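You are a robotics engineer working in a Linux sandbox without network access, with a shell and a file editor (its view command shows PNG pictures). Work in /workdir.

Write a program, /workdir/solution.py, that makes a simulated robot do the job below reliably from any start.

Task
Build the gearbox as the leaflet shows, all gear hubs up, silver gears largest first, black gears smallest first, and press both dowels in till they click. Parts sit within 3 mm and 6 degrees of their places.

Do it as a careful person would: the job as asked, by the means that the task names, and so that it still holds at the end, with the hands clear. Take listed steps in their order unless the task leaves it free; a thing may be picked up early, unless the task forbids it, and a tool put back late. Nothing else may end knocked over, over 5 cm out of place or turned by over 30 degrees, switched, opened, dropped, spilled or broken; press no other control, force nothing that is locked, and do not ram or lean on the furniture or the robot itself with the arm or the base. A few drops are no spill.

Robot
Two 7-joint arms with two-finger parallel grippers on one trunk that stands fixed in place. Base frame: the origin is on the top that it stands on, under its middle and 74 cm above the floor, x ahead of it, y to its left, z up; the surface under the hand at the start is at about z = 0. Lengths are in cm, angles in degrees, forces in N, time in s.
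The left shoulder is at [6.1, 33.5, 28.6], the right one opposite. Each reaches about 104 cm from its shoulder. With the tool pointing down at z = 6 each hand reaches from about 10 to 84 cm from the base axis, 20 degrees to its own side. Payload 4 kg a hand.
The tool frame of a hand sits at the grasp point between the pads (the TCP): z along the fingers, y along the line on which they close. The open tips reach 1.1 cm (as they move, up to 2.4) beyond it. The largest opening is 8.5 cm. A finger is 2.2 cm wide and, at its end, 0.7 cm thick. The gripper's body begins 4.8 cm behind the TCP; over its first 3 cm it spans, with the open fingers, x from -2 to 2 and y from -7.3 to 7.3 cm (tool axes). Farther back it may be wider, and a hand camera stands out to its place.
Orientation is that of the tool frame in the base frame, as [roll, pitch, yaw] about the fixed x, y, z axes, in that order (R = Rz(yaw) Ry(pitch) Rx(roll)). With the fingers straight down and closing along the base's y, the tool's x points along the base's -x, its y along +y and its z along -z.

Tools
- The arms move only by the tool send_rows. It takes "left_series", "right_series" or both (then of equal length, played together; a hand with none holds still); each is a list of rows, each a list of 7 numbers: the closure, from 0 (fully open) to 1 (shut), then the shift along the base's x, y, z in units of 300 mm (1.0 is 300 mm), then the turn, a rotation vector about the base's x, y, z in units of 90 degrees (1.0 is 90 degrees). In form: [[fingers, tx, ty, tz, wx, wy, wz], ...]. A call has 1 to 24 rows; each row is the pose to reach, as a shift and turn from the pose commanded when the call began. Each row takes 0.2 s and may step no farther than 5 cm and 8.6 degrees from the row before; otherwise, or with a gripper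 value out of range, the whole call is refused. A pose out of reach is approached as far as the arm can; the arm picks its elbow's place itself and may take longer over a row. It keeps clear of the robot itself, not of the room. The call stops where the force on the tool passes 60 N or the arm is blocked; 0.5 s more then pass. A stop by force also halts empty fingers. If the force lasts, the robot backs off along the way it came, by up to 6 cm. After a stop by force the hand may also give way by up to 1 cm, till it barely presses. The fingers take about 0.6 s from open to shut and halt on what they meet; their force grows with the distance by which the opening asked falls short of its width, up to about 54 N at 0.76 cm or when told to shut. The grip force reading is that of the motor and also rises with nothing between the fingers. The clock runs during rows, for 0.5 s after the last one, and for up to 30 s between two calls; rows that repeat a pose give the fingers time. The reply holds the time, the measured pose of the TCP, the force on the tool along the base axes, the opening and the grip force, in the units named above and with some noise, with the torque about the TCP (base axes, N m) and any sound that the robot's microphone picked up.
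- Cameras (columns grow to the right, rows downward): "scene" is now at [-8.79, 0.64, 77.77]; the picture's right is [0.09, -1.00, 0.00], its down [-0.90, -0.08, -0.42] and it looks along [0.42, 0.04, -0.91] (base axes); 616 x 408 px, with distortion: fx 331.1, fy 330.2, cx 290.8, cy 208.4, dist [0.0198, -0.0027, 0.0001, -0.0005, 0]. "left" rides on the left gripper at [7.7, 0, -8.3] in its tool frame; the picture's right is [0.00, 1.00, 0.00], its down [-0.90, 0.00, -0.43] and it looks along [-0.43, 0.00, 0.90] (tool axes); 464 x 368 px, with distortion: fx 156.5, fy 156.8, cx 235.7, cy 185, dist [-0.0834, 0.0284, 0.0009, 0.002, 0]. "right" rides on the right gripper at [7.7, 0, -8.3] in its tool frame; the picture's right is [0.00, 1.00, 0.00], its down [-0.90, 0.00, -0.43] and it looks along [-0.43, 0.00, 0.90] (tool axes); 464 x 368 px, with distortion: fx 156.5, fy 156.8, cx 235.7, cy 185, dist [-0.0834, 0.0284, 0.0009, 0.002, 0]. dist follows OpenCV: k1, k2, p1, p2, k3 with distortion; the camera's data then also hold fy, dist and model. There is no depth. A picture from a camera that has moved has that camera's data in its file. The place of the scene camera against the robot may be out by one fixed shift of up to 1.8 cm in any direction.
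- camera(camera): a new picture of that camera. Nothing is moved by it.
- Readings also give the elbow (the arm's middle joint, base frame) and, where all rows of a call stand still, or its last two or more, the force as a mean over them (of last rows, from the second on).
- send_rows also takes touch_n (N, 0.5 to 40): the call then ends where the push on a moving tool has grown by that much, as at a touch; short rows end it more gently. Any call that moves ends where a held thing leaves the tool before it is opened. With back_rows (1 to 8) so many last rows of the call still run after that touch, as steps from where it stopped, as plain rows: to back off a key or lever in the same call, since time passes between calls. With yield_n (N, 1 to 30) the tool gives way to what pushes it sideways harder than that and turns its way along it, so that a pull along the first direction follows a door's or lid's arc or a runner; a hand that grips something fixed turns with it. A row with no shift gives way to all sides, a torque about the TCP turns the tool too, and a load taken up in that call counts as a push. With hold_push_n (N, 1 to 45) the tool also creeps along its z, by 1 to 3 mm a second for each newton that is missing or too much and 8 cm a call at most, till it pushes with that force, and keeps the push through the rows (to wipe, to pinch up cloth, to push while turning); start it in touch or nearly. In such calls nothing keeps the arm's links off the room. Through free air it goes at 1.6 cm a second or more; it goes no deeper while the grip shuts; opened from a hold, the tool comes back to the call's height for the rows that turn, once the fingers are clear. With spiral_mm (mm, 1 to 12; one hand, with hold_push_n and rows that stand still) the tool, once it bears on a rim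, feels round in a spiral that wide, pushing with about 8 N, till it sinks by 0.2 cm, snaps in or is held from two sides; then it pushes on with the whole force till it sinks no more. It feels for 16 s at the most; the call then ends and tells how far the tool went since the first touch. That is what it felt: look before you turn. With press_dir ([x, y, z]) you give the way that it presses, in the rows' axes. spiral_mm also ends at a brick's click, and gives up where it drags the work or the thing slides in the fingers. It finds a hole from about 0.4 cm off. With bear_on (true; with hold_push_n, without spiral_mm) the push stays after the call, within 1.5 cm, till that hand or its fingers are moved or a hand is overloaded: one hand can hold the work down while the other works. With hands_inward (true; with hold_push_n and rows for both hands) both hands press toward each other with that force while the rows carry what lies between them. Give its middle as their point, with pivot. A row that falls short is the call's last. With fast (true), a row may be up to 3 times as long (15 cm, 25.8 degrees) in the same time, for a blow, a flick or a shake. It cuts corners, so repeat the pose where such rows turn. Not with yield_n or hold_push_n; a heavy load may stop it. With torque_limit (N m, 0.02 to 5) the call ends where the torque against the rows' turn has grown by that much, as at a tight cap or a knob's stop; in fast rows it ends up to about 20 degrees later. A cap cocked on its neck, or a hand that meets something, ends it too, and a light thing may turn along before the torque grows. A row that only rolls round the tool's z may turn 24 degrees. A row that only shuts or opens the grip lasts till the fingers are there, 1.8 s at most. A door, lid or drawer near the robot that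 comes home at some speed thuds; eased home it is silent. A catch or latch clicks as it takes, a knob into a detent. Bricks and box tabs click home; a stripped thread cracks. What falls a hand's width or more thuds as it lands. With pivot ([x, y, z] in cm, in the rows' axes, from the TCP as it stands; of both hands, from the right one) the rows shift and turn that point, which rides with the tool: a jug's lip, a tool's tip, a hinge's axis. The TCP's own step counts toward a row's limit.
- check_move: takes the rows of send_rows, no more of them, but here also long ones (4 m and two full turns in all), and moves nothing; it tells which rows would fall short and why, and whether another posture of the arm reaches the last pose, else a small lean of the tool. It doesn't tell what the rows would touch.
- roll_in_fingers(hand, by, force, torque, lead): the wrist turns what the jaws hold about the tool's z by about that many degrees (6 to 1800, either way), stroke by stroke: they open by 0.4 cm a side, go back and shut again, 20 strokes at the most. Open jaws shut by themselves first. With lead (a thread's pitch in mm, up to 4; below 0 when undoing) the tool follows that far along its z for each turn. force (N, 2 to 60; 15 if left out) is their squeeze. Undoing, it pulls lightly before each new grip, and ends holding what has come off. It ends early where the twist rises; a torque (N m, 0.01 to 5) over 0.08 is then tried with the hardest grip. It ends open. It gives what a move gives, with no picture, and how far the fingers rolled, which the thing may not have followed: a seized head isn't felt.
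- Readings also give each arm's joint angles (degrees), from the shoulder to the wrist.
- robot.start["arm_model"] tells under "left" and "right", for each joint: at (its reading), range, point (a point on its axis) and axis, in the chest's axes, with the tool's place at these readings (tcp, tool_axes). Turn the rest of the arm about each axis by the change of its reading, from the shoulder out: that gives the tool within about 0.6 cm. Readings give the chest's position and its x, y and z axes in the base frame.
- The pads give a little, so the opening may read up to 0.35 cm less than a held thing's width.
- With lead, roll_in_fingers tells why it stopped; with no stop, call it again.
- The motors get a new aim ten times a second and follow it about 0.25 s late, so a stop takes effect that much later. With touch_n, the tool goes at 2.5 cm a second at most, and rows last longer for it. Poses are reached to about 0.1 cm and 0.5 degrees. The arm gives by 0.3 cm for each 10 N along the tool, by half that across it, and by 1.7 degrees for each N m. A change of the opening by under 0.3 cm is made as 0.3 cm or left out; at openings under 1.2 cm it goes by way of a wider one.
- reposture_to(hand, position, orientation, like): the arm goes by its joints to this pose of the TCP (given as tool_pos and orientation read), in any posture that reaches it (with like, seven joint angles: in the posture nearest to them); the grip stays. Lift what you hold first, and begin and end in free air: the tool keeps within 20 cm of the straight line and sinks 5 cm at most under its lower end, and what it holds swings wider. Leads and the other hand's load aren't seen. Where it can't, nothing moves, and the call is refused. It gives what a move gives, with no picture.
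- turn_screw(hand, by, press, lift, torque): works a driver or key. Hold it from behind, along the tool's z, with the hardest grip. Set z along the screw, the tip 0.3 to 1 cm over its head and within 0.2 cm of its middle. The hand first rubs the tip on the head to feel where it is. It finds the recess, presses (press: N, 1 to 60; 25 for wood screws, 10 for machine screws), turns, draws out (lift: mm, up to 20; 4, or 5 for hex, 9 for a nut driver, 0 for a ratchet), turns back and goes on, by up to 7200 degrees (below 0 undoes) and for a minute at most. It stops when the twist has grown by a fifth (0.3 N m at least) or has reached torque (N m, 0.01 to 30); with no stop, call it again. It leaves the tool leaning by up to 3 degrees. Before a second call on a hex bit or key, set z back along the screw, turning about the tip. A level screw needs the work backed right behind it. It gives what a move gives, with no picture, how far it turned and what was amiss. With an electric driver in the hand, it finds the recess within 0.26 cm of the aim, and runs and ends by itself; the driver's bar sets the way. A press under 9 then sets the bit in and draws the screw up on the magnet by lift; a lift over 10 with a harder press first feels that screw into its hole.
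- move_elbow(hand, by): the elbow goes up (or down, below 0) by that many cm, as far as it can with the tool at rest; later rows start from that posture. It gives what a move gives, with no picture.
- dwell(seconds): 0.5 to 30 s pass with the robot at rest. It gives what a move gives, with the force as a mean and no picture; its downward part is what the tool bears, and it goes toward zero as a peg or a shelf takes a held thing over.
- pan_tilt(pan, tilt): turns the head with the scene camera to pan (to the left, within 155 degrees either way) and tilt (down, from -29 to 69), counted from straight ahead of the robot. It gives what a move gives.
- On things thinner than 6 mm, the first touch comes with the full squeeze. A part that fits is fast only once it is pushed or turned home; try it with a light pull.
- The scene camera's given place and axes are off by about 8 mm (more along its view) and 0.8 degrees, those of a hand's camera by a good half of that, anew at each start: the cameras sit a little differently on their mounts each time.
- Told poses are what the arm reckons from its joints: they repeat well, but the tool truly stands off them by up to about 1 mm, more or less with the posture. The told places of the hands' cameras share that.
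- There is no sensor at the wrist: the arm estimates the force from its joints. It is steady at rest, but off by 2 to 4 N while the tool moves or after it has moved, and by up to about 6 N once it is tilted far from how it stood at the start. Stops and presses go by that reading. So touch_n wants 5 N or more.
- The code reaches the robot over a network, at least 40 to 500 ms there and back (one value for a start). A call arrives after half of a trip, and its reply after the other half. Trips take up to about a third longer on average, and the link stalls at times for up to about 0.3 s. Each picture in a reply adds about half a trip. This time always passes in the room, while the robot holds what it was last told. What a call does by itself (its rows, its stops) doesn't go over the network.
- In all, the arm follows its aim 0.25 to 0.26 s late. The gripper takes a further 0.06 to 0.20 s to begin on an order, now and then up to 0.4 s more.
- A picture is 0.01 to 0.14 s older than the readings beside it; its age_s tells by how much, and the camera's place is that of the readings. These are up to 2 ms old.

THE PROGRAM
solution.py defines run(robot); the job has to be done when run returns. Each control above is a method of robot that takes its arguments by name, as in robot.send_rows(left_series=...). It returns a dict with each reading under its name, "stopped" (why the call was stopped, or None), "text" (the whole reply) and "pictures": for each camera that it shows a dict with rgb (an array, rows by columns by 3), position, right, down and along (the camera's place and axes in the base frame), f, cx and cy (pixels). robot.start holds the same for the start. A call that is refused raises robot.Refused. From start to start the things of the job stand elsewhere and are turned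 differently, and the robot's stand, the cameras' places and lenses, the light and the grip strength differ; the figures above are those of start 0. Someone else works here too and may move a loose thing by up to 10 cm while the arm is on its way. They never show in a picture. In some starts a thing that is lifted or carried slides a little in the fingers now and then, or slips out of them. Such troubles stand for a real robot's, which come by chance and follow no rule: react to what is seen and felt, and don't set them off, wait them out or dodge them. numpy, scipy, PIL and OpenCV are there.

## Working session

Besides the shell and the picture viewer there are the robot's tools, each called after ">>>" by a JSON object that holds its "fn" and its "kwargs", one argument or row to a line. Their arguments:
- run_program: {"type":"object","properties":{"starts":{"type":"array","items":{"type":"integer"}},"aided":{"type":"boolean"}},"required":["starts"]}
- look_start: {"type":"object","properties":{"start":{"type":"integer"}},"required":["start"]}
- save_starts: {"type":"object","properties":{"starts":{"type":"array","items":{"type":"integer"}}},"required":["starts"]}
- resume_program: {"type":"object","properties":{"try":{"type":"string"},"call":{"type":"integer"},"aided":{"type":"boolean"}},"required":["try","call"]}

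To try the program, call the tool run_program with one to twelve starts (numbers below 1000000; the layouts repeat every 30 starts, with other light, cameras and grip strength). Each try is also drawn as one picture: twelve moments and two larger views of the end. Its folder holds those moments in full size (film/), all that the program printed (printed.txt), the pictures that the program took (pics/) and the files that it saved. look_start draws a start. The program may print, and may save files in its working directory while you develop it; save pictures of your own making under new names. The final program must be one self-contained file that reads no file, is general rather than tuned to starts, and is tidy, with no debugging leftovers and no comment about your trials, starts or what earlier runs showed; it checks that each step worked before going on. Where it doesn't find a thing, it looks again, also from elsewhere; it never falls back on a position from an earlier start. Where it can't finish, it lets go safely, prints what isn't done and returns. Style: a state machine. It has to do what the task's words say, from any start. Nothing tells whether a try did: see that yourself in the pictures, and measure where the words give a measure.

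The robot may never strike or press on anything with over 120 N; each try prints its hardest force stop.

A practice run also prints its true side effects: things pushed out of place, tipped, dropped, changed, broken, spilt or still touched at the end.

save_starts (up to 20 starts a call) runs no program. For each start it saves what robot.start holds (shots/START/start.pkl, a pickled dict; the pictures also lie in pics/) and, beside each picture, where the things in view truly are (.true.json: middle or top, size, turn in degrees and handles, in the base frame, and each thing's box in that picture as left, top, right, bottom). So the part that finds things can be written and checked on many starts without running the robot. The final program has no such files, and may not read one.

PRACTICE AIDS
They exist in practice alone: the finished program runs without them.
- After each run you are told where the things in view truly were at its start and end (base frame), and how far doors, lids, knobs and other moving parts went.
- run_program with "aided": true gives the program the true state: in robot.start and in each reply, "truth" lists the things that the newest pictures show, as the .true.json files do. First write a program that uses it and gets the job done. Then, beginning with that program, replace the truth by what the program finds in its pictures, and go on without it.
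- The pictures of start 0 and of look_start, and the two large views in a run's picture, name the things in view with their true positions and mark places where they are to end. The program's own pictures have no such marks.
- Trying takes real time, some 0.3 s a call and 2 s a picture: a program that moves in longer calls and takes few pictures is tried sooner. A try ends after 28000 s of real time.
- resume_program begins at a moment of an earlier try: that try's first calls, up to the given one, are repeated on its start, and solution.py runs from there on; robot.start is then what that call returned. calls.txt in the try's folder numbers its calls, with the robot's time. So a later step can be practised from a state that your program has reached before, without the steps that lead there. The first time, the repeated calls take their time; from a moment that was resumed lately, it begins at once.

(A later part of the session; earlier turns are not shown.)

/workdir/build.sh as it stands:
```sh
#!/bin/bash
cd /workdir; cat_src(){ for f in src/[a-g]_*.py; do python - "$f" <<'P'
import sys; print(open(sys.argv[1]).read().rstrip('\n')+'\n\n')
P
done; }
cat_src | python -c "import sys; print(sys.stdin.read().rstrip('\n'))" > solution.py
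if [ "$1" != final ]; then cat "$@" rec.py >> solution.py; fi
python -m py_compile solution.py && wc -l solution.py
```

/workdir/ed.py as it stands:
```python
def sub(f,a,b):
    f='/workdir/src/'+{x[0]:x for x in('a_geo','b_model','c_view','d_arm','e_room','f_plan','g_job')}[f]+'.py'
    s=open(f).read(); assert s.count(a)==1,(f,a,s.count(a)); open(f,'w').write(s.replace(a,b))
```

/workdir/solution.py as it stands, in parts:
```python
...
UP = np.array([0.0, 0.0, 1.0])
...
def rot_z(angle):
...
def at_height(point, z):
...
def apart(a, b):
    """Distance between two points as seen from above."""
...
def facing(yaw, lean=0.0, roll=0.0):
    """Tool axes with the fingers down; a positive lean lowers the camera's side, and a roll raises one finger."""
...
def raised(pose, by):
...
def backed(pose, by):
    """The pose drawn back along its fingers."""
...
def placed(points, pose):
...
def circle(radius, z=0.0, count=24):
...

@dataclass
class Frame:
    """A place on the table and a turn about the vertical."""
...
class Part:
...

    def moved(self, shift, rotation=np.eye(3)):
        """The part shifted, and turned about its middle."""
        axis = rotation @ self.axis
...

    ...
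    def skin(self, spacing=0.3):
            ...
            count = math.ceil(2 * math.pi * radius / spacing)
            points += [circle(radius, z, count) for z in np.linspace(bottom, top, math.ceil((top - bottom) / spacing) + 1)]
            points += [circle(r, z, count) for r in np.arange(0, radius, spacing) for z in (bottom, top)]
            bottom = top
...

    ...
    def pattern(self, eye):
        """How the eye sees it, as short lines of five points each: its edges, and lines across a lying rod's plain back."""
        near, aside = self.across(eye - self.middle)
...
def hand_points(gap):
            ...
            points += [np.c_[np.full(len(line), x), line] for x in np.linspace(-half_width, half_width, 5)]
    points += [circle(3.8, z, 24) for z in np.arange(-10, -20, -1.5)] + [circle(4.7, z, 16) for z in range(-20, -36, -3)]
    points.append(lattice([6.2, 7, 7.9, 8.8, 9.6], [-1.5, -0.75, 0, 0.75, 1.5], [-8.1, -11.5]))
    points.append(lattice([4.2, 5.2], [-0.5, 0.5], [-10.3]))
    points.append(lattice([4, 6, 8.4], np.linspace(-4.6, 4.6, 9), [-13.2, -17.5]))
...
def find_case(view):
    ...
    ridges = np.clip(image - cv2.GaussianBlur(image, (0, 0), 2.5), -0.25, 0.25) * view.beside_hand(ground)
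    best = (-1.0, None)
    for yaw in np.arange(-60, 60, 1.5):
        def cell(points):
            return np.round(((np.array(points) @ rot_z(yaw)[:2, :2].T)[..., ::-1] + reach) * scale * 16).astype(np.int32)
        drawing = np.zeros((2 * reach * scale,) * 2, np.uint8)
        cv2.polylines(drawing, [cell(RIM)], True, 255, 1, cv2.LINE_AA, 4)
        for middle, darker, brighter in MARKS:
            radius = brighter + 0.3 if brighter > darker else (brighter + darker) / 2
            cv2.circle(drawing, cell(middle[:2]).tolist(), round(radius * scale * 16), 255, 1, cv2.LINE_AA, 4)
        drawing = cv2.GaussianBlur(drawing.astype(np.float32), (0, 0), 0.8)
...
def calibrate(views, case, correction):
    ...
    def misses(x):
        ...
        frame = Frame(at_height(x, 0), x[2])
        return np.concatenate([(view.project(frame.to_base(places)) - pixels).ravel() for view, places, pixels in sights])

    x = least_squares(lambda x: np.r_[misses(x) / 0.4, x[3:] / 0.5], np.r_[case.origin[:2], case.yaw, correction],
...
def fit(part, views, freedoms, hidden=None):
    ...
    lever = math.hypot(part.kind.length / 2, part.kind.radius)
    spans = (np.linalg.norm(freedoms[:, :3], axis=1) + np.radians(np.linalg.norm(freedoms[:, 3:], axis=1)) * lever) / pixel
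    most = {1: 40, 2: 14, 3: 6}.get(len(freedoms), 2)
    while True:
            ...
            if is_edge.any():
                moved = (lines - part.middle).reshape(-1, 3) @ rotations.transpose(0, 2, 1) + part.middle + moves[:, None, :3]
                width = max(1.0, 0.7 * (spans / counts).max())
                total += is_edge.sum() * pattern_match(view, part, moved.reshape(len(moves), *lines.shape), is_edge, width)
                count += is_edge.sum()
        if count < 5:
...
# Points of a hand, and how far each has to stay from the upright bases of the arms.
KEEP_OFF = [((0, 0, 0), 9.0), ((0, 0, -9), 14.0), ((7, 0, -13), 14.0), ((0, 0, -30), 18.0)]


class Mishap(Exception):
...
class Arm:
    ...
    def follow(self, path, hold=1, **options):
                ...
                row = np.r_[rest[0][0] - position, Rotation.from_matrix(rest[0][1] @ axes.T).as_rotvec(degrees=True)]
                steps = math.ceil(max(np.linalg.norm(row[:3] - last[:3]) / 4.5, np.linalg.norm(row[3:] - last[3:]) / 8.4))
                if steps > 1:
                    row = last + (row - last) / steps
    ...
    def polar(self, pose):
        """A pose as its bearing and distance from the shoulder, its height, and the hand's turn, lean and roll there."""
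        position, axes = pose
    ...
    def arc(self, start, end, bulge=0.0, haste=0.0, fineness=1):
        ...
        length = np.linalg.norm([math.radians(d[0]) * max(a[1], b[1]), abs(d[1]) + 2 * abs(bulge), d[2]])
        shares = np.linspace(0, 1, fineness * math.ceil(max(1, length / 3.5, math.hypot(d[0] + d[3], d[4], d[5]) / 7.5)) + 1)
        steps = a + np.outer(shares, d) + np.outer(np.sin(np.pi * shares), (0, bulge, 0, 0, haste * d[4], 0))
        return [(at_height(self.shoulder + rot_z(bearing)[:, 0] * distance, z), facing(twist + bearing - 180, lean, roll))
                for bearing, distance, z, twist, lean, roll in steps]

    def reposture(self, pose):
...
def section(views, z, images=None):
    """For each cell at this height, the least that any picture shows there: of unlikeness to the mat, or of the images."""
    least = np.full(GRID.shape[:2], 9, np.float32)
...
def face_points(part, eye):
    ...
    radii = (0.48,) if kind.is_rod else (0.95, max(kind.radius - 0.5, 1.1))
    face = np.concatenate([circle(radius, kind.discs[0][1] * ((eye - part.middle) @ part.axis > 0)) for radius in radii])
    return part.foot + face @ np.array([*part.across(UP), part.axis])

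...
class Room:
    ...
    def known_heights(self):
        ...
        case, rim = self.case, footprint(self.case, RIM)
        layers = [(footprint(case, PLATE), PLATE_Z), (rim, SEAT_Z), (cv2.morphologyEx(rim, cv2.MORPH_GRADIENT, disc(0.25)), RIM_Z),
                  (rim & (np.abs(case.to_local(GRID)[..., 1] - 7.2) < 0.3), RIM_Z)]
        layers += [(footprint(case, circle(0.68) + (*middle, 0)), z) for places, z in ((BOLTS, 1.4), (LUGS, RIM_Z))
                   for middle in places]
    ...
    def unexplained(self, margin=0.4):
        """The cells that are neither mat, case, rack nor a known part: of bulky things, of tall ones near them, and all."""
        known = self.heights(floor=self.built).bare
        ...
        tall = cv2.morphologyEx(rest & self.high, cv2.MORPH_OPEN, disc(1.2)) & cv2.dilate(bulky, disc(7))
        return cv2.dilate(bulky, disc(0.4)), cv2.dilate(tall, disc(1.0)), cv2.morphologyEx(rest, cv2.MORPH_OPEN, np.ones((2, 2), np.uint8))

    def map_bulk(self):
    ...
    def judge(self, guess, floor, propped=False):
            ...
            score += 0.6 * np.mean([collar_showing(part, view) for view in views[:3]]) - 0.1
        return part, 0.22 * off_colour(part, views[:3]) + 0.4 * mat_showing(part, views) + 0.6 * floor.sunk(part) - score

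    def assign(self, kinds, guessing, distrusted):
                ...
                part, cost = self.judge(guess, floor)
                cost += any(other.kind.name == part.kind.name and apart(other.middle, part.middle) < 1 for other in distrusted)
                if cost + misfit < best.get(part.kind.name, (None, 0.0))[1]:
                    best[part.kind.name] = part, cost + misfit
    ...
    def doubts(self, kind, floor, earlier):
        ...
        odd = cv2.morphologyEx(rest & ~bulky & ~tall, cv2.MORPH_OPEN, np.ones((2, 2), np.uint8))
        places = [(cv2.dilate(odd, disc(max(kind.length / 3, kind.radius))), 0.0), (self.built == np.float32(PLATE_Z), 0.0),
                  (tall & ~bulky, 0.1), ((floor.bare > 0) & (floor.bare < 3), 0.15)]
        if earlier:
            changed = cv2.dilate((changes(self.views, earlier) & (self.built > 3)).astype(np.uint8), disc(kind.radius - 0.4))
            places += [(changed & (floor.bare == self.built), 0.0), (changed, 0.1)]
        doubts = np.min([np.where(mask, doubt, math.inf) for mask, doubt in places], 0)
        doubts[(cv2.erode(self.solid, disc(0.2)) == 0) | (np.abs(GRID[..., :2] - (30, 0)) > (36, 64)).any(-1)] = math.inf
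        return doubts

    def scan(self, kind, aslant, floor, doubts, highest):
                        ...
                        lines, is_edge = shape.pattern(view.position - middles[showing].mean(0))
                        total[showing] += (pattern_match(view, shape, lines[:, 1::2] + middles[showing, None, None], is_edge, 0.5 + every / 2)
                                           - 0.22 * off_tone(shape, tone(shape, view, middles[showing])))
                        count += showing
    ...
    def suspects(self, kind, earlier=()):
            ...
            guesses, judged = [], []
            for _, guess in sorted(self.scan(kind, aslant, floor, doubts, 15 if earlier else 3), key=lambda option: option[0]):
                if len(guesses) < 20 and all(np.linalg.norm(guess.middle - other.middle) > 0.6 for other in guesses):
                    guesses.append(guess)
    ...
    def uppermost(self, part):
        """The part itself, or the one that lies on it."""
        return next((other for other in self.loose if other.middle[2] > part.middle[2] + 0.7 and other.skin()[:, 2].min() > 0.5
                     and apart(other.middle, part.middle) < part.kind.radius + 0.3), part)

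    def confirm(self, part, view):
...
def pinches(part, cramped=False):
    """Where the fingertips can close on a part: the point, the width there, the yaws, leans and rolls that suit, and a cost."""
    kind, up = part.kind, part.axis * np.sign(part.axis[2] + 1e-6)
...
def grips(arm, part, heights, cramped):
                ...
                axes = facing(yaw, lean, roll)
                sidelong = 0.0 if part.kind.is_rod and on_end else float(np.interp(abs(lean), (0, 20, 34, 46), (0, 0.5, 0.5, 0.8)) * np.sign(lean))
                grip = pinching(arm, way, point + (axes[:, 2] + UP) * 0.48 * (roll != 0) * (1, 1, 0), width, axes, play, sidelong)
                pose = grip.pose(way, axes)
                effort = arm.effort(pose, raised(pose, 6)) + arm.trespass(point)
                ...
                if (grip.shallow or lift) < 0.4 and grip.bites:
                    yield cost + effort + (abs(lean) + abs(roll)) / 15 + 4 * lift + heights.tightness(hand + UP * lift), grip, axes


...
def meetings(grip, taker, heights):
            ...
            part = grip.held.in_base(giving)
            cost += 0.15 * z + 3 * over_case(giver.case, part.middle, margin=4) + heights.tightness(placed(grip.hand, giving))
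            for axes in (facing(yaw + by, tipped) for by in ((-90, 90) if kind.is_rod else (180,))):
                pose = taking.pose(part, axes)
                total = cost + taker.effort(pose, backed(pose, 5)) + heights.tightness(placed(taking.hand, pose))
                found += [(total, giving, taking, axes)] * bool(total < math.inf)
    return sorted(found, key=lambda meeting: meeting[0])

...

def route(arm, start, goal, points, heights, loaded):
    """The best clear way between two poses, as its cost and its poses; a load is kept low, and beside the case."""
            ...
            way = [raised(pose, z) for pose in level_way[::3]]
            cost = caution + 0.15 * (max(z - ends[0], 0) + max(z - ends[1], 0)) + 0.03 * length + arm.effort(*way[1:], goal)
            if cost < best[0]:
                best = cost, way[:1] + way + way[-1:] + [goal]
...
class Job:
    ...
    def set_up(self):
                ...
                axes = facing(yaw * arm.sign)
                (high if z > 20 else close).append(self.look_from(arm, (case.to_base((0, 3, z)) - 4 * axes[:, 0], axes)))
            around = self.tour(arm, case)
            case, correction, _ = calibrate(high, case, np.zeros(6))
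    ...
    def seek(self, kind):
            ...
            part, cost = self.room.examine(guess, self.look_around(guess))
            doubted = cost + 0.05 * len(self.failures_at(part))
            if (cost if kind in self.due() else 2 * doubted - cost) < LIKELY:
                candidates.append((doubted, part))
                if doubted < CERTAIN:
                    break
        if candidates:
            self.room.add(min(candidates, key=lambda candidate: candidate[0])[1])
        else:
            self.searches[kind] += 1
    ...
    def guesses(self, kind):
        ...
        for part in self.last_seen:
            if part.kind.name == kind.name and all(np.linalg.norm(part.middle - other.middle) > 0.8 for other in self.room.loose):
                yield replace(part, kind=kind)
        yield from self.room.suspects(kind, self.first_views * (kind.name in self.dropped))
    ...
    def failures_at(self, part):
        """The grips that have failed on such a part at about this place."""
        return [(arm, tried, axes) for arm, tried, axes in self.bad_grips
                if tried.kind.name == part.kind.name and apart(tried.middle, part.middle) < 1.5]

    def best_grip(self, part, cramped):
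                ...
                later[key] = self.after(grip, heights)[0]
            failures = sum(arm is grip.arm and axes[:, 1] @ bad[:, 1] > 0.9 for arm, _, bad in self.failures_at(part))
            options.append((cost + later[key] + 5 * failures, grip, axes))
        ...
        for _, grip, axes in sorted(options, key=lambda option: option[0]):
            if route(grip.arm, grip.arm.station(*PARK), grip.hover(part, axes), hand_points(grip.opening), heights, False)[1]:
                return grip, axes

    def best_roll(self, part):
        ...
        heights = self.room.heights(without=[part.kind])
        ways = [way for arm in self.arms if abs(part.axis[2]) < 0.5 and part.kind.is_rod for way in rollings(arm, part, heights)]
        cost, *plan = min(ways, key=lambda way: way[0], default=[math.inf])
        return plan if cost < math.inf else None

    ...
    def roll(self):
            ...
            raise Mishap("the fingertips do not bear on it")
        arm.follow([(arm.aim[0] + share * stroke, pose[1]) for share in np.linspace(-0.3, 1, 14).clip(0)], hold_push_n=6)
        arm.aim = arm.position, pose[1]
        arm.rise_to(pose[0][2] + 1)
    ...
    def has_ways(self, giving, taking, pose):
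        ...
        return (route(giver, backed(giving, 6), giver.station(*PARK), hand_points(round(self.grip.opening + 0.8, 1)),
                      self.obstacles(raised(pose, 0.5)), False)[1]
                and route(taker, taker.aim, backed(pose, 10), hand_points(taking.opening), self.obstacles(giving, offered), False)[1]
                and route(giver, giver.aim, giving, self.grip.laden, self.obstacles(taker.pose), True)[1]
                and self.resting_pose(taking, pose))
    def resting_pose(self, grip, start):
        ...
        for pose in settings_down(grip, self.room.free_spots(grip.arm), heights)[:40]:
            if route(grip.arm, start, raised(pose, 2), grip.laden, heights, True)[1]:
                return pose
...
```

```bash
cd /workdir && python - <<'E'
from ed import sub
sub('b','''            points += [circle(radius, z, count) for z in np.linspace(bottom, top, math.ceil((top - bottom) / spacing) + 1)]
''','''            heights = np.linspace(bottom, top, math.ceil((top - bottom) / spacing) + 1)
            points += [circle(radius, z, count) for z in heights]
''')
sub('b','''"""How the eye sees it, as short lines of five points each: its edges, and lines across a lying rod's plain back."""''','''"""How the eye sees it, as lines of five points each: its edges, and lines across a lying rod's plain back."""''')
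sub('b','''    points += [circle(3.8, z, 24) for z in np.arange(-10, -20, -1.5)] + [circle(4.7, z, 16) for z in range(-20, -36, -3)]
''','''    points += [circle(3.8, z, 24) for z in np.arange(-10, -20, -1.5)]
    points += [circle(4.7, z, 16) for z in range(-20, -36, -3)]
''')
sub('c','''    best = (-1.0, None)
    for yaw in np.arange(-60, 60, 1.5):
        def cell(points):
            return np.round(((np.array(points) @ rot_z(yaw)[:2, :2].T)[..., ::-1] + reach) * scale * 16).astype(np.int32)
        drawing = np.zeros((2 * reach * scale,) * 2, np.uint8)
        cv2.polylines(drawing, [cell(RIM)], True, 255, 1, cv2.LINE_AA, 4)
''','''
    def cell(points, yaw):
        turned = np.array(points) @ rot_z(yaw)[:2, :2].T
        return np.round((turned[..., ::-1] + reach) * scale * 16).astype(np.int32)

    best = (-1.0, None)
    for yaw in np.arange(-60, 60, 1.5):
        drawing = np.zeros((2 * reach * scale,) * 2, np.uint8)
        cv2.polylines(drawing, [cell(RIM, yaw)], True, 255, 1, cv2.LINE_AA, 4)
''')
sub('c','cell(middle[:2]).tolist()','cell(middle[:2], yaw).tolist()')
sub('c','''        return np.concatenate([(view.project(frame.to_base(places)) - pixels).ravel() for view, places, pixels in sights])
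''','''        return np.concatenate([view.project(frame.to_base(places)) - pixels for view, places, pixels in sights]).ravel()
''')
sub('c','''    spans = (np.linalg.norm(freedoms[:, :3], axis=1) + np.radians(np.linalg.norm(freedoms[:, 3:], axis=1)) * lever) / pixel
''','''    spans = np.linalg.norm(freedoms.reshape(-1, 2, 3), axis=2) @ (1, math.radians(lever)) / pixel
''')
sub('c','''                moved = (lines - part.middle).reshape(-1, 3) @ rotations.transpose(0, 2, 1) + part.middle + moves[:, None, :3]
                width = max(1.0, 0.7 * (spans / counts).max())
                total += is_edge.sum() * pattern_match(view, part, moved.reshape(len(moves), *lines.shape), is_edge, width)
''','''                turned = (lines - part.middle).reshape(-1, 3) @ rotations.transpose(0, 2, 1)
                moved = (turned + part.middle + moves[:, None, :3]).reshape(len(moves), *lines.shape)
                width = max(1.0, 0.7 * (spans / counts).max())
                total += is_edge.sum() * pattern_match(view, part, moved, is_edge, width)
''')
sub('d','''                steps = math.ceil(max(np.linalg.norm(row[:3] - last[:3]) / 4.5, np.linalg.norm(row[3:] - last[3:]) / 8.4))
''','''                steps = math.ceil(max(np.linalg.norm((row - last).reshape(2, 3), axis=1) / LONGEST_ROW))
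''')
sub('d','''KEEP_OFF = [((0, 0, 0), 9.0), ((0, 0, -9), 14.0), ((7, 0, -13), 14.0), ((0, 0, -30), 18.0)]
''','''KEEP_OFF = [((0, 0, 0), 9.0), ((0, 0, -9), 14.0), ((7, 0, -13), 14.0), ((0, 0, -30), 18.0)]
LONGEST_ROW = (4.5, 8.4)    # its shift and its turn
''')
sub('d','''"""A pose as its bearing and distance from the shoulder, its height, and the hand's turn, lean and roll there."""''','''"""A pose as its bearing and distance from the shoulder, its height, and the hand's twist, lean and roll."""''')
sub('d','''        shares = np.linspace(0, 1, fineness * math.ceil(max(1, length / 3.5, math.hypot(d[0] + d[3], d[4], d[5]) / 7.5)) + 1)
''','''        rows = math.ceil(max(1, length / 3.5, math.hypot(d[0] + d[3], d[4], d[5]) / 7.5))
        shares = np.linspace(0, 1, fineness * rows + 1)
''')
sub('d','''        return [(at_height(self.shoulder + rot_z(bearing)[:, 0] * distance, z), facing(twist + bearing - 180, lean, roll))
                for bearing, distance, z, twist, lean, roll in steps]
''','''        return [(at_height(self.shoulder + rot_z(bearing)[:, 0] * distance, z), facing(twist + bearing - 180, *tilt))
                for bearing, distance, z, twist, *tilt in steps]
''')
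sub('e','''"""For each cell at this height, the least that any picture shows there: of unlikeness to the mat, or of the images."""''','''"""For each cell at this height, the least that any picture shows: of unlikeness to the mat, or of the images."""''')
sub('e','''    face = np.concatenate([circle(radius, kind.discs[0][1] * ((eye - part.middle) @ part.axis > 0)) for radius in radii])
''','''    height = kind.discs[0][1] * ((eye - part.middle) @ part.axis > 0)
    face = np.concatenate([circle(radius, height) for radius in radii])
''')
sub('e','''        layers = [(footprint(case, PLATE), PLATE_Z), (rim, SEAT_Z), (cv2.morphologyEx(rim, cv2.MORPH_GRADIENT, disc(0.25)), RIM_Z),
''','''        layers = [(footprint(case, PLATE), PLATE_Z), (rim, SEAT_Z),
                  (cv2.morphologyEx(rim, cv2.MORPH_GRADIENT, disc(0.25)), RIM_Z),
''')
sub('e','''"""The cells that are neither mat, case, rack nor a known part: of bulky things, of tall ones near them, and all."""''','''"""The cells that are not mat, case, rack or a known part: of bulky things, of tall ones near them, and all."""''')
sub('e','''        return cv2.dilate(bulky, disc(0.4)), cv2.dilate(tall, disc(1.0)), cv2.morphologyEx(rest, cv2.MORPH_OPEN, np.ones((2, 2), np.uint8))
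''','''        rest = cv2.morphologyEx(rest, cv2.MORPH_OPEN, np.ones((2, 2), np.uint8))
        return cv2.dilate(bulky, disc(0.4)), cv2.dilate(tall, disc(1.0)), rest
''')
sub('e','''        return part, 0.22 * off_colour(part, views[:3]) + 0.4 * mat_showing(part, views) + 0.6 * floor.sunk(part) - score
''','''        flaws = 0.22 * off_colour(part, views[:3]) + 0.4 * mat_showing(part, views) + 0.6 * floor.sunk(part)
        return part, flaws - score
''')
sub('e','''                cost += any(other.kind.name == part.kind.name and apart(other.middle, part.middle) < 1 for other in distrusted)
''','''                cost += any(part.is_like(other, within=1.0) for other in distrusted)
''')
sub('b','''    def moved(self, shift, rotation=np.eye(3)):
''','''    def is_like(self, other, within):
        """Whether the other is the same sort of part at about the same place."""
        return self.kind.name == other.kind.name and apart(self.middle, other.middle) < within

    def moved(self, shift, rotation=np.eye(3)):
''')
sub('g','''        return [(arm, tried, axes) for arm, tried, axes in self.bad_grips
                if tried.kind.name == part.kind.name and apart(tried.middle, part.middle) < 1.5]
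''','''        return [(arm, axes) for arm, tried, axes in self.bad_grips if part.is_like(tried, within=1.5)]
''')
sub('g','for arm, _, bad in self.failures_at(part))','for arm, bad in self.failures_at(part))')
sub('e','''        places = [(cv2.dilate(odd, disc(max(kind.length / 3, kind.radius))), 0.0), (self.built == np.float32(PLATE_Z), 0.0),
                  (tall & ~bulky, 0.1), ((floor.bare > 0) & (floor.bare < 3), 0.15)]
        if earlier:
            changed = cv2.dilate((changes(self.views, earlier) & (self.built > 3)).astype(np.uint8), disc(kind.radius - 0.4))
''','''        places = [(cv2.dilate(odd, disc(max(kind.length / 3, kind.radius))), 0.0), (tall & ~bulky, 0.1),
                  (self.built == np.float32(PLATE_Z), 0.0), ((floor.bare > 0) & (floor.bare < 3), 0.15)]
        if earlier:
            changed = changes(self.views, earlier) & (self.built > 3)
            changed = cv2.dilate(changed.astype(np.uint8), disc(kind.radius - 0.4))
''')
sub('e','''        doubts[(cv2.erode(self.solid, disc(0.2)) == 0) | (np.abs(GRID[..., :2] - (30, 0)) > (36, 64)).any(-1)] = math.inf
''','''        out_of_reach = (np.abs(GRID[..., :2] - (30, 0)) > (36, 64)).any(-1)
        doubts[out_of_reach | (cv2.erode(self.solid, disc(0.2)) == 0)] = math.inf
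''')
sub('e','''                        total[showing] += (pattern_match(view, shape, lines[:, 1::2] + middles[showing, None, None], is_edge, 0.5 + every / 2)
''','''                        lines = lines[:, 1::2] + middles[showing, None, None]
                        total[showing] += (pattern_match(view, shape, lines, is_edge, 0.5 + every / 2)
''')
sub('e','''            for _, guess in sorted(self.scan(kind, aslant, floor, doubts, 15 if earlier else 3), key=lambda option: option[0]):
''','''            for _, guess in sorted(self.scan(kind, aslant, floor, doubts, 15 if earlier else 3), key=cost_of):
''')
sub('e','''        return next((other for other in self.loose if other.middle[2] > part.middle[2] + 0.7 and other.skin()[:, 2].min() > 0.5
                     and apart(other.middle, part.middle) < part.kind.radius + 0.3), part)
''','''        return next((other for other in self.loose if apart(other.middle, part.middle) < part.kind.radius + 0.3
                     and other.middle[2] > part.middle[2] + 0.7 and other.skin()[:, 2].min() > 0.5), part)
''')
sub('a','''@dataclass
class Frame:''','''def cost_of(option):
    """Options are tuples that begin with their cost."""
    return option[0]


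@dataclass
class Frame:''')
sub('f','''"""Where the fingertips can close on a part: the point, the width there, the yaws, leans and rolls that suit, and a cost."""''','''"""Where the fingertips can close on a part: the point, the width, the yaws, leans and rolls, and a cost."""''')
sub('f','''                sidelong = 0.0 if part.kind.is_rod and on_end else float(np.interp(abs(lean), (0, 20, 34, 46), (0, 0.5, 0.5, 0.8)) * np.sign(lean))
                grip = pinching(arm, way, point + (axes[:, 2] + UP) * 0.48 * (roll != 0) * (1, 1, 0), width, axes, play, sidelong)
''','''                sidelong = np.interp(abs(lean), (0, 20, 34, 46), (0, 0.5, 0.5, 0.8)) * np.sign(lean)
                tips = point + at_height(axes[:, 2], 0) * 0.48 * (roll != 0)
                grip = pinching(arm, way, tips, width, axes, play, 0.0 if part.kind.is_rod and on_end else sidelong)
''')
sub('f','''                    yield cost + effort + (abs(lean) + abs(roll)) / 15 + 4 * lift + heights.tightness(hand + UP * lift), grip, axes
''','''                    awkwardness = (abs(lean) + abs(roll)) / 15 + 4 * lift + heights.tightness(hand + UP * lift)
                    yield cost + effort + awkwardness, grip, axes
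''')
sub('f','''            cost += 0.15 * z + 3 * over_case(giver.case, part.middle, margin=4) + heights.tightness(placed(grip.hand, giving))
''','''            cost += 0.15 * z + 3 * over_case(giver.case, part.middle, margin=4)
            cost += heights.tightness(placed(grip.hand, giving))
''')
sub('f','''            cost = caution + 0.15 * (max(z - ends[0], 0) + max(z - ends[1], 0)) + 0.03 * length + arm.effort(*way[1:], goal)
''','''            climb = sum(max(z - end, 0) for end in ends)
            cost = caution + 0.15 * climb + 0.03 * length + arm.effort(*way[1:], goal)
''')
sub('g','''                (high if z > 20 else close).append(self.look_from(arm, (case.to_base((0, 3, z)) - 4 * axes[:, 0], axes)))
''','''                view = self.look_from(arm, (case.to_base((0, 3, z)) - 4 * axes[:, 0], axes))
                (high if z > 20 else close).append(view)
''')
sub('g','''            if part.kind.name == kind.name and all(np.linalg.norm(part.middle - other.middle) > 0.8 for other in self.room.loose):
''','''            unclaimed = all(np.linalg.norm(part.middle - other.middle) > 0.8 for other in self.room.loose)
            if part.kind.name == kind.name and unclaimed:
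''')
sub('g','''            if route(grip.arm, grip.arm.station(*PARK), grip.hover(part, axes), hand_points(grip.opening), heights, False)[1]:
''','''            if route(grip.arm, grip.arm.station(*PARK), grip.hover(part, axes), hand_points(grip.opening), heights)[1]:
''')
sub('g','''        ways = [way for arm in self.arms if abs(part.axis[2]) < 0.5 and part.kind.is_rod for way in rollings(arm, part, heights)]
        cost, *plan = min(ways, key=lambda way: way[0], default=[math.inf])
''','''        rolls = part.kind.is_rod and abs(part.axis[2]) < 0.5
        ways = [way for arm in self.arms if rolls for way in rollings(arm, part, heights)]
        cost, *plan = min(ways, key=cost_of, default=[math.inf])
''')
sub('g','''        arm.follow([(arm.aim[0] + share * stroke, pose[1]) for share in np.linspace(-0.3, 1, 14).clip(0)], hold_push_n=6)
''','''        shares = np.linspace(-0.3, 1, 14).clip(0)
        arm.follow([(arm.aim[0] + share * stroke, pose[1]) for share in shares], hold_push_n=6)
''')
sub('g','''                      self.obstacles(raised(pose, 0.5)), False)[1]
                and route(taker, taker.aim, backed(pose, 10), hand_points(taking.opening), self.obstacles(giving, offered), False)[1]
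''','''                      self.obstacles(raised(pose, 0.5)))[1]
                and route(taker, taker.aim, backed(pose, 10), hand_points(taking.opening),
                          self.obstacles(giving, offered))[1]
''')
sub('f','def route(arm, start, goal, points, heights, loaded):','def route(arm, start, goal, points, heights, loaded=False):')
sub('g','''            doubted = cost + 0.05 * len(self.failures_at(part))
            if (cost if kind in self.due() else 2 * doubted - cost) < LIKELY:
                candidates.append((doubted, part))
                if doubted < CERTAIN:
                    break
        if candidates:
            self.room.add(min(candidates, key=lambda candidate: candidate[0])[1])
''','''            doubt = 0.05 * len(self.failures_at(part))
            if cost < (LIKELY if kind in self.due() else LIKELY - 2 * doubt):
                candidates.append((cost + doubt, part))
                if cost + doubt < CERTAIN:
                    break
        if candidates:
            self.room.add(min(candidates, key=cost_of)[1])
''')
import glob,re
for f in glob.glob('src/*.py'):
    s=open(f).read(); s2=s.replace('key=lambda option: option[0]','key=cost_of').replace('key=lambda meeting: meeting[0]','key=cost_of').replace('self.obstacles(taker.pose), True)','self.obstacles(taker.pose), loaded=True)').replace('heights, True)','heights, loaded=True)')
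    open(f,'w').write(s2)
E
awk 'length>120{print FILENAME":"FNR": "$0}' src/*.py | cut -c5-200; tail -n +7 t5.out | cut -c1-250; cat > unused.py <<'E'
import ast,re
s=open('solution.py').read(); t=ast.parse(s); names=re.findall(r'\w+',s)
from collections import Counter
c=Counter(names)
for n in ast.walk(t):
    if isinstance(n,(ast.FunctionDef,ast.ClassDef)) and c[n.name]<2: print('unused def',n.name)
    if isinstance(n,ast.FunctionDef):
        st={x.id for x in ast.walk(n) if isinstance(x,ast.Name) and isinstance(x.ctx,ast.Store)}|{a.arg for a in n.args.args}; ld={x.id for x in ast.walk(n) if isinstance(x,ast.Name) and isinstance(x.ctx,ast.Load)}
        if st-ld-{'_','self'}: print(n.name,st-ld-{'_','self'})
    if isinstance(n,ast.Attribute) and isinstance(n.ctx,ast.Store) and c[n.attr]<2: print('attr',n.attr)
for n in t.body:
    if isinstance(n,ast.Assign):
        for x in ast.walk(n.targets[0]):
            if isinstance(x,ast.Name) and c[x.id]<2: print('const',x.id)
E
./build.sh final; python unused.py
```

```text
start60 22s []
start61 17s []
start62 18s ['FALSE sealed bearing [ 11.01 -43.45   0.5 ]']
1982 solution.py
unused def set_up
unused def choose
unused def pick
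unused def hand_over
unused def set_aside
unused def insert
unused def press
unused def recover
unused def finish
```

```bash
cd /workdir && ./build.sh
```

```text
2040 solution.py
```

>>> {"fn": "run_program", "kwargs": {
  "starts": [205,206,208,209,198,214],
  "aided": true
}}

```text
start 205: the program ran to its end; ended at 2039 s after 921 calls; force stops 0; side effects: none; picture: runs/047_start205/film.png
truly, at the start (base frame, cm): black mainshaft middle [43.4, -25.0, 6.7], turned -113.0 degrees; silver layshaft middle [41.5, -29.6, 6.0], turned -113.0 degrees; short kick spindle middle [27.9, -29.3, 3.8], turned 178.0 degrees; largest silver gear middle [16.2, 36.4, 0.8], turned -90.0 degrees; large silver gear middle [33.8, 28.3, 0.8], turned 173.0 degrees; medium silver gear middle [53.3, 45.2, 0.8], turned -52.0 degrees; small silver gear middle [14.6, 23.6, 0.8], turned -121.0 degrees; small black gear middle [20.4, 29.9, 0.8], turned -114.0 degrees; medium black gear middle [34.0, 35.3, 0.8], turned -172.0 degrees; large black gear middle [47.6, 32.4, 0.8], turned -29.0 degrees; kick pinion middle [26.8, -15.9, 0.8], turned 13.0 degrees; kick ratchet middle [39.5, -18.0, 0.5], turned -68.0 degrees; sealed bearing middle [46.8, 0.9, 0.5], turned -57.0 degrees; sealed bearing middle [13.9, -19.9, 0.5], turned 35.0 degrees; hollow dowel middle [12.6, -20.5, 1.6], turned -135.0 degrees; hollow dowel middle [50.6, -30.8, 0.6], turned -148.0 degrees
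truly, at the end (base frame, cm): black mainshaft middle [33.5, 1.4, 8.3], turned 12.0 degrees; silver layshaft middle [33.5, -2.8, 7.6], turned -37.0 degrees; short kick spindle middle [31.9, -7.3, 6.1], turned 128.0 degrees; largest silver gear middle [33.5, -2.8, 5.3], turned 134.0 degrees; large silver gear middle [33.5, -2.8, 6.9], turned -142.0 degrees; medium silver gear middle [33.5, -2.8, 8.5], turned -82.0 degrees; small silver gear middle [33.5, -2.8, 10.1], turned 14.0 degrees; small black gear middle [33.5, 1.4, 6.9], turned -53.0 degrees; medium black gear middle [33.5, 1.4, 8.5], turned 98.0 degrees; large black gear middle [33.5, 1.4, 10.1], turned -89.0 degrees; kick pinion middle [31.9, -7.3, 5.3], turned 148.0 degrees; kick ratchet middle [31.9, -7.2, 6.6], turned 22.0 degrees; sealed bearing middle [33.5, 1.4, 11.4], turned -116.0 degrees; sealed bearing middle [33.5, -2.8, 11.4], turned -4.0 degrees; hollow dowel middle [28.4, 5.1, 6.4], turned 68.0 degrees; hollow dowel middle [36.2, -8.1, 6.4], turned 1.0 degrees
INSERT short kick spindle: it slipped out of the fingers
PICK sealed bearing: it is not where it was seen
PICK hollow dowel: the fingers closed to 0.00 cm, not to 2.68
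INSERT sealed bearing: it slipped out of the fingers
CHOOSE sealed bearing: it is not in sight
CHOOSE hollow dowel: no finger room at it
SET_ASIDE hollow dowel: it slipped out of the fingers
The gearbox is built.
time 2038.7 calls 921 pics 219 cpu 635

start 206: the program ran to its end; ended at 1365 s after 633 calls; force stops 0; side effects: none; picture: runs/047_start206/film.png
truly, at the start (base frame, cm): black mainshaft middle [42.9, -21.0, 6.7], turned -76.0 degrees; silver layshaft middle [44.1, -25.9, 6.0], turned -76.0 degrees; short kick spindle middle [37.8, -9.8, 4.6], turned 148.0 degrees; largest silver gear middle [53.8, 38.1, 0.8], turned 134.0 degrees; large silver gear middle [46.5, 14.4, 0.8], turned -100.0 degrees; medium silver gear middle [44.5, 27.1, 0.8], turned 15.0 degrees; small silver gear middle [22.0, 0.9, 0.8], turned -138.0 degrees; small black gear middle [10.3, 1.5, 0.8], turned -152.0 degrees; medium black gear middle [34.4, 38.9, 0.8], turned 89.0 degrees; large black gear middle [21.9, 32.8, 0.8], turned 100.0 degrees; kick pinion middle [26.3, -31.0, 0.8], turned -96.0 degrees; kick ratchet middle [45.4, -2.3, 0.5], turned -134.0 degrees; sealed bearing middle [19.9, -9.0, 0.5], turned 111.0 degrees; sealed bearing middle [10.4, -10.1, 0.5], turned 165.0 degrees; hollow dowel middle [23.5, -6.6, 0.6], turned 16.0 degrees; hollow dowel middle [47.0, -43.4, 0.6], turned -28.0 degrees
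truly, at the end (base frame, cm): black mainshaft middle [33.5, 1.4, 8.3], turned 0.0 degrees; silver layshaft middle [33.5, -2.8, 7.6], turned -105.0 degrees; short kick spindle middle [31.9, -7.3, 6.1], turned -1.0 degrees; largest silver gear middle [33.5, -2.8, 5.3], turned 74.0 degrees; large silver gear middle [33.5, -2.8, 6.9], turned -174.0 degrees; medium silver gear middle [33.5, -2.8, 8.5], turned 45.0 degrees; small silver gear middle [33.5, -2.8, 10.1], turned 132.0 degrees; small black gear middle [33.5, 1.4, 6.9], turned -62.0 degrees; medium black gear middle [33.5, 1.4, 8.5], turned -16.0 degrees; large black gear middle [33.5, 1.4, 10.1], turned -139.0 degrees; kick pinion middle [31.8, -7.3, 5.3], turned 40.0 degrees; kick ratchet middle [31.8, -7.3, 6.6], turned -73.0 degrees; sealed bearing middle [33.5, -2.8, 11.4], turned 157.0 degrees; sealed bearing middle [33.5, 1.4, 11.4], turned -90.0 degrees; hollow dowel middle [28.4, 5.1, 6.4], turned -74.0 degrees; hollow dowel middle [36.2, -8.1, 6.4], turned 0.0 degrees
PICK kick pinion: its top is felt at 0.86 cm
PICK large silver gear: it is not where it was seen
The gearbox is built.
time 1365.0 calls 633 pics 118 cpu 228

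start 208: the program ran to its end; ended at 1080 s after 523 calls; force stops 0; side effects: none; picture: runs/047_start208/film.png
truly, at the start (base frame, cm): black mainshaft middle [44.4, -32.3, 6.7], turned -107.0 degrees; silver layshaft middle [42.9, -37.1, 6.0], turned -107.0 degrees; short kick spindle middle [18.5, -36.7, 3.8], turned 157.0 degrees; largest silver gear middle [58.9, 19.4, 0.8], turned -70.0 degrees; large silver gear middle [15.3, -3.6, 0.8], turned 19.0 degrees; medium silver gear middle [35.8, 12.2, 0.8], turned -10.0 degrees; small silver gear middle [44.2, 22.2, 0.8], turned 145.0 degrees; small black gear middle [45.6, 7.8, 0.8], turned -70.0 degrees; medium black gear middle [28.6, 15.1, 0.8], turned -132.0 degrees; large black gear middle [17.5, 28.6, 0.8], turned -171.0 degrees; kick pinion middle [25.1, -27.7, 0.8], turned -31.0 degrees; kick ratchet middle [27.9, -42.7, 0.5], turned 96.0 degrees; sealed bearing middle [16.8, -19.1, 0.5], turned 100.0 degrees; sealed bearing middle [46.8, -4.8, 0.5], turned -56.0 degrees; hollow dowel middle [33.0, -22.2, 1.4], turned -72.0 degrees; hollow dowel middle [51.2, -17.6, 0.6], turned 73.0 degrees
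truly, at the end (base frame, cm): black mainshaft middle [33.5, -8.6, 8.3], turned -33.0 degrees; silver layshaft middle [33.5, -12.8, 7.6], turned -32.0 degrees; short kick spindle middle [31.9, -17.2, 6.1], turned 141.0 degrees; largest silver gear middle [33.5, -12.8, 5.3], turned 35.0 degrees; large silver gear middle [33.5, -12.8, 6.9], turned 94.0 degrees; medium silver gear middle [33.5, -12.8, 8.5], turned 21.0 degrees; small silver gear middle [33.5, -12.8, 10.1], turned -171.0 degrees; small black gear middle [33.5, -8.6, 6.9], turned -40.0 degrees; medium black gear middle [33.5, -8.6, 8.5], turned -28.0 degrees; large black gear middle [33.5, -8.6, 10.1], turned -81.0 degrees; kick pinion middle [31.9, -17.3, 5.3], turned -165.0 degrees; kick ratchet middle [31.9, -17.2, 6.6], turned -174.0 degrees; sealed bearing middle [33.5, -8.6, 11.4], turned -35.0 degrees; sealed bearing middle [33.5, -12.8, 11.4], turned -11.0 degrees; hollow dowel middle [28.4, -4.8, 6.4], turned -63.0 degrees; hollow dowel middle [36.2, -18.1, 6.4], turned 165.0 degrees
The gearbox is built.
time 1080.3 calls 523 pics 72 cpu 100

start 209: the program ran to its end; ended at 1010 s after 474 calls; force stops 0; side effects: none; picture: runs/047_start209/film.png
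truly, at the start (base frame, cm): black mainshaft middle [39.8, -18.9, 6.7], turned -89.0 degrees; silver layshaft middle [39.9, -23.9, 6.0], turned -89.0 degrees; short kick spindle middle [25.1, -27.0, 3.8], turned -55.0 degrees; largest silver gear middle [20.0, 11.5, 0.8], turned 156.0 degrees; large silver gear middle [8.3, 15.3, 0.8], turned -55.0 degrees; medium silver gear middle [43.8, 32.7, 0.8], turned 38.0 degrees; small silver gear middle [49.2, 43.3, 0.8], turned 9.0 degrees; small black gear middle [32.2, 22.3, 0.8], turned -168.0 degrees; medium black gear middle [35.6, 40.6, 0.8], turned -78.0 degrees; large black gear middle [25.1, 39.7, 0.8], turned 21.0 degrees; kick pinion middle [18.1, -11.3, 0.8], turned -38.0 degrees; kick ratchet middle [56.0, -20.4, 0.5], turned 122.0 degrees; sealed bearing middle [27.7, -18.0, 0.5], turned 168.0 degrees; sealed bearing middle [31.2, -25.3, 0.5], turned -102.0 degrees; hollow dowel middle [34.8, -11.9, 1.4], turned -77.0 degrees; hollow dowel middle [41.3, -42.1, 0.6], turned -19.0 degrees
truly, at the end (base frame, cm): black mainshaft middle [33.5, 1.4, 8.3], turned 16.0 degrees; silver layshaft middle [33.5, -2.8, 7.6], turned -12.0 degrees; short kick spindle middle [31.9, -7.2, 6.1], turned -100.0 degrees; largest silver gear middle [33.5, -2.8, 5.3], turned 156.0 degrees; large silver gear middle [33.5, -2.8, 6.9], turned -116.0 degrees; medium silver gear middle [33.5, -2.8, 8.5], turned 68.0 degrees; small silver gear middle [33.5, -2.8, 10.1], turned -66.0 degrees; small black gear middle [33.5, 1.4, 6.9], turned -138.0 degrees; medium black gear middle [33.5, 1.4, 8.5], turned -168.0 degrees; large black gear middle [33.5, 1.4, 10.1], turned -69.0 degrees; kick pinion middle [31.9, -7.2, 5.3],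 turned 157.0 degrees; kick ratchet middle [31.9, -7.2, 6.6], turned 137.0 degrees; sealed bearing middle [33.5, 1.4, 11.4], turned -146.0 degrees; sealed bearing middle [33.5, -2.8, 11.4], turned -41.0 degrees; hollow dowel middle [36.2, -8.1, 6.4], turned -33.0 degrees; hollow dowel middle [28.4, 5.1, 6.4], turned 59.0 degrees
The gearbox is built.
time 1010.0 calls 474 pics 70 cpu 97

start 198: the program ran to its end; ended at 2073 s after 896 calls; force stops 0; side effects: none; picture: runs/047_start198/film.png
truly, at the start (base frame, cm): black mainshaft middle [40.8, -10.0, 6.7], turned -89.0 degrees; silver layshaft middle [40.8, -15.0, 6.0], turned -89.0 degrees; short kick spindle middle [16.7, -3.0, 0.9], turned 86.0 degrees; largest silver gear middle [32.0, 23.3, 0.8], turned 117.0 degrees; large silver gear middle [45.2, 43.1, 0.8], turned -178.0 degrees; medium silver gear middle [41.8, 12.2, 0.8], turned 0.0 degrees; small silver gear middle [18.2, 22.0, 0.8], turned -61.0 degrees; small black gear middle [18.4, 30.4, 0.8], turned 60.0 degrees; medium black gear middle [35.3, 44.6, 0.8], turned -66.0 degrees; large black gear middle [44.0, 30.6, 0.8], turned -7.0 degrees; kick pinion middle [19.6, -26.9, 0.8], turned 66.0 degrees; kick ratchet middle [16.0, 1.7, 0.5], turned 83.0 degrees; sealed bearing middle [16.4, 14.5, 0.5], turned 93.0 degrees; sealed bearing middle [38.9, -49.3, 0.5], turned -143.0 degrees; hollow dowel middle [13.6, -13.8, 0.6], turned 145.0 degrees; hollow dowel middle [49.8, -25.2, 0.6], turned -98.0 degrees
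truly, at the end (base frame, cm): black mainshaft middle [28.5, 1.4, 8.3], turned -29.0 degrees; silver layshaft middle [28.5, -2.8, 7.6], turned -69.0 degrees; short kick spindle middle [26.9, -7.3, 6.1], turned -39.0 degrees; largest silver gear middle [28.5, -2.8, 5.3], turned 85.0 degrees; large silver gear middle [28.5, -2.8, 6.9], turned -178.0 degrees; medium silver gear middle [28.5, -2.8, 8.5], turned 44.0 degrees; small silver gear middle [28.5, -2.8, 10.1], turned 74.0 degrees; small black gear middle [28.5, 1.4, 6.9], turned 135.0 degrees; medium black gear middle [28.5, 1.4, 8.5], turned -170.0 degrees; large black gear middle [28.5, 1.4, 10.1], turned -83.0 degrees; kick pinion middle [26.9, -7.3, 5.3], turned -113.0 degrees; kick ratchet middle [26.8, -7.3, 6.6], turned 53.0 degrees; sealed bearing middle [28.5, 1.4, 11.4], turned -178.0 degrees; sealed bearing middle [28.5, -2.8, 11.4], turned -68.0 degrees; hollow dowel middle [29.0, 9.5, 3.5], turned -14.0 degrees; hollow dowel middle [23.4, 5.1, 6.4], turned -107.0 degrees
INSERT largest silver gear: it slipped out of the fingers
INSERT hollow dowel: it slipped out of the fingers
PICK hollow dowel: the fingers closed to 0.00 cm, not to 1.20
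CHOOSE hollow dowel: it is not in sight
CHOOSE hollow dowel: it is not in sight
CHOOSE hollow dowel: it is not in sight
CHOOSE hollow dowel: it is not in sight
Not fitted: hollow dowel (far boss)
time 2073.0 calls 896 pics 215 cpu 531

start 214: the program ran to its end; ended at 1028 s after 498 calls; force stops 0; side effects: none; picture: runs/047_start214/film.png
truly, at the start (base frame, cm): black mainshaft middle [41.2, -33.1, 6.7], turned -85.0 degrees; silver layshaft middle [41.7, -38.0, 6.0], turned -85.0 degrees; short kick spindle middle [52.0, -34.4, 3.8], turned 133.0 degrees; largest silver gear middle [17.7, 24.2, 0.8], turned -90.0 degrees; large silver gear middle [21.2, 16.0, 0.8], turned -31.0 degrees; medium silver gear middle [40.9, 19.4, 0.8], turned 88.0 degrees; small silver gear middle [47.0, 18.8, 0.8], turned 37.0 degrees; small black gear middle [16.7, 7.1, 0.8], turned 125.0 degrees; medium black gear middle [17.9, -3.5, 0.8], turned -42.0 degrees; large black gear middle [56.8, 33.5, 0.8], turned -155.0 degrees; kick pinion middle [28.8, -27.5, 0.8], turned -104.0 degrees; kick ratchet middle [45.3, -13.8, 0.5], turned 89.0 degrees; sealed bearing middle [46.6, -18.3, 0.5], turned -91.0 degrees; sealed bearing middle [16.3, -10.9, 0.5], turned -86.0 degrees; hollow dowel middle [44.9, -33.0, 0.6], turned -12.0 degrees; hollow dowel middle [21.2, -34.3, 0.6], turned 11.0 degrees
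truly, at the end (base frame, cm): black mainshaft middle [33.5, -8.6, 8.3], turned -10.0 degrees; silver layshaft middle [33.5, -12.8, 7.6], turned -9.0 degrees; short kick spindle middle [31.9, -17.3, 6.1], turned 118.0 degrees; largest silver gear middle [33.5, -12.8, 5.3], turned -165.0 degrees; large silver gear middle [33.5, -12.8, 6.9], turned -120.0 degrees; medium silver gear middle [33.5, -12.8, 8.5], turned 148.0 degrees; small silver gear middle [33.5, -12.8, 10.1], turned -8.0 degrees; small black gear middle [33.5, -8.6, 6.9], turned -145.0 degrees; medium black gear middle [33.5, -8.6, 8.5], turned 77.0 degrees; large black gear middle [33.5, -8.6, 10.1], turned 145.0 degrees; kick pinion middle [31.9, -17.3, 5.3], turned -134.0 degrees; kick ratchet middle [31.9, -17.3, 6.6], turned -106.0 degrees; sealed bearing middle [33.5, -12.8, 11.4], turned 44.0 degrees; sealed bearing middle [33.5, -8.6, 11.4], turned 153.0 degrees; hollow dowel middle [28.4, -4.9, 6.5], turned -173.0 degrees; hollow dowel middle [36.2, -18.1, 6.4], turned -126.0 degrees
The gearbox is built.
time 1028.0 calls 498 pics 70 cpu 60
```

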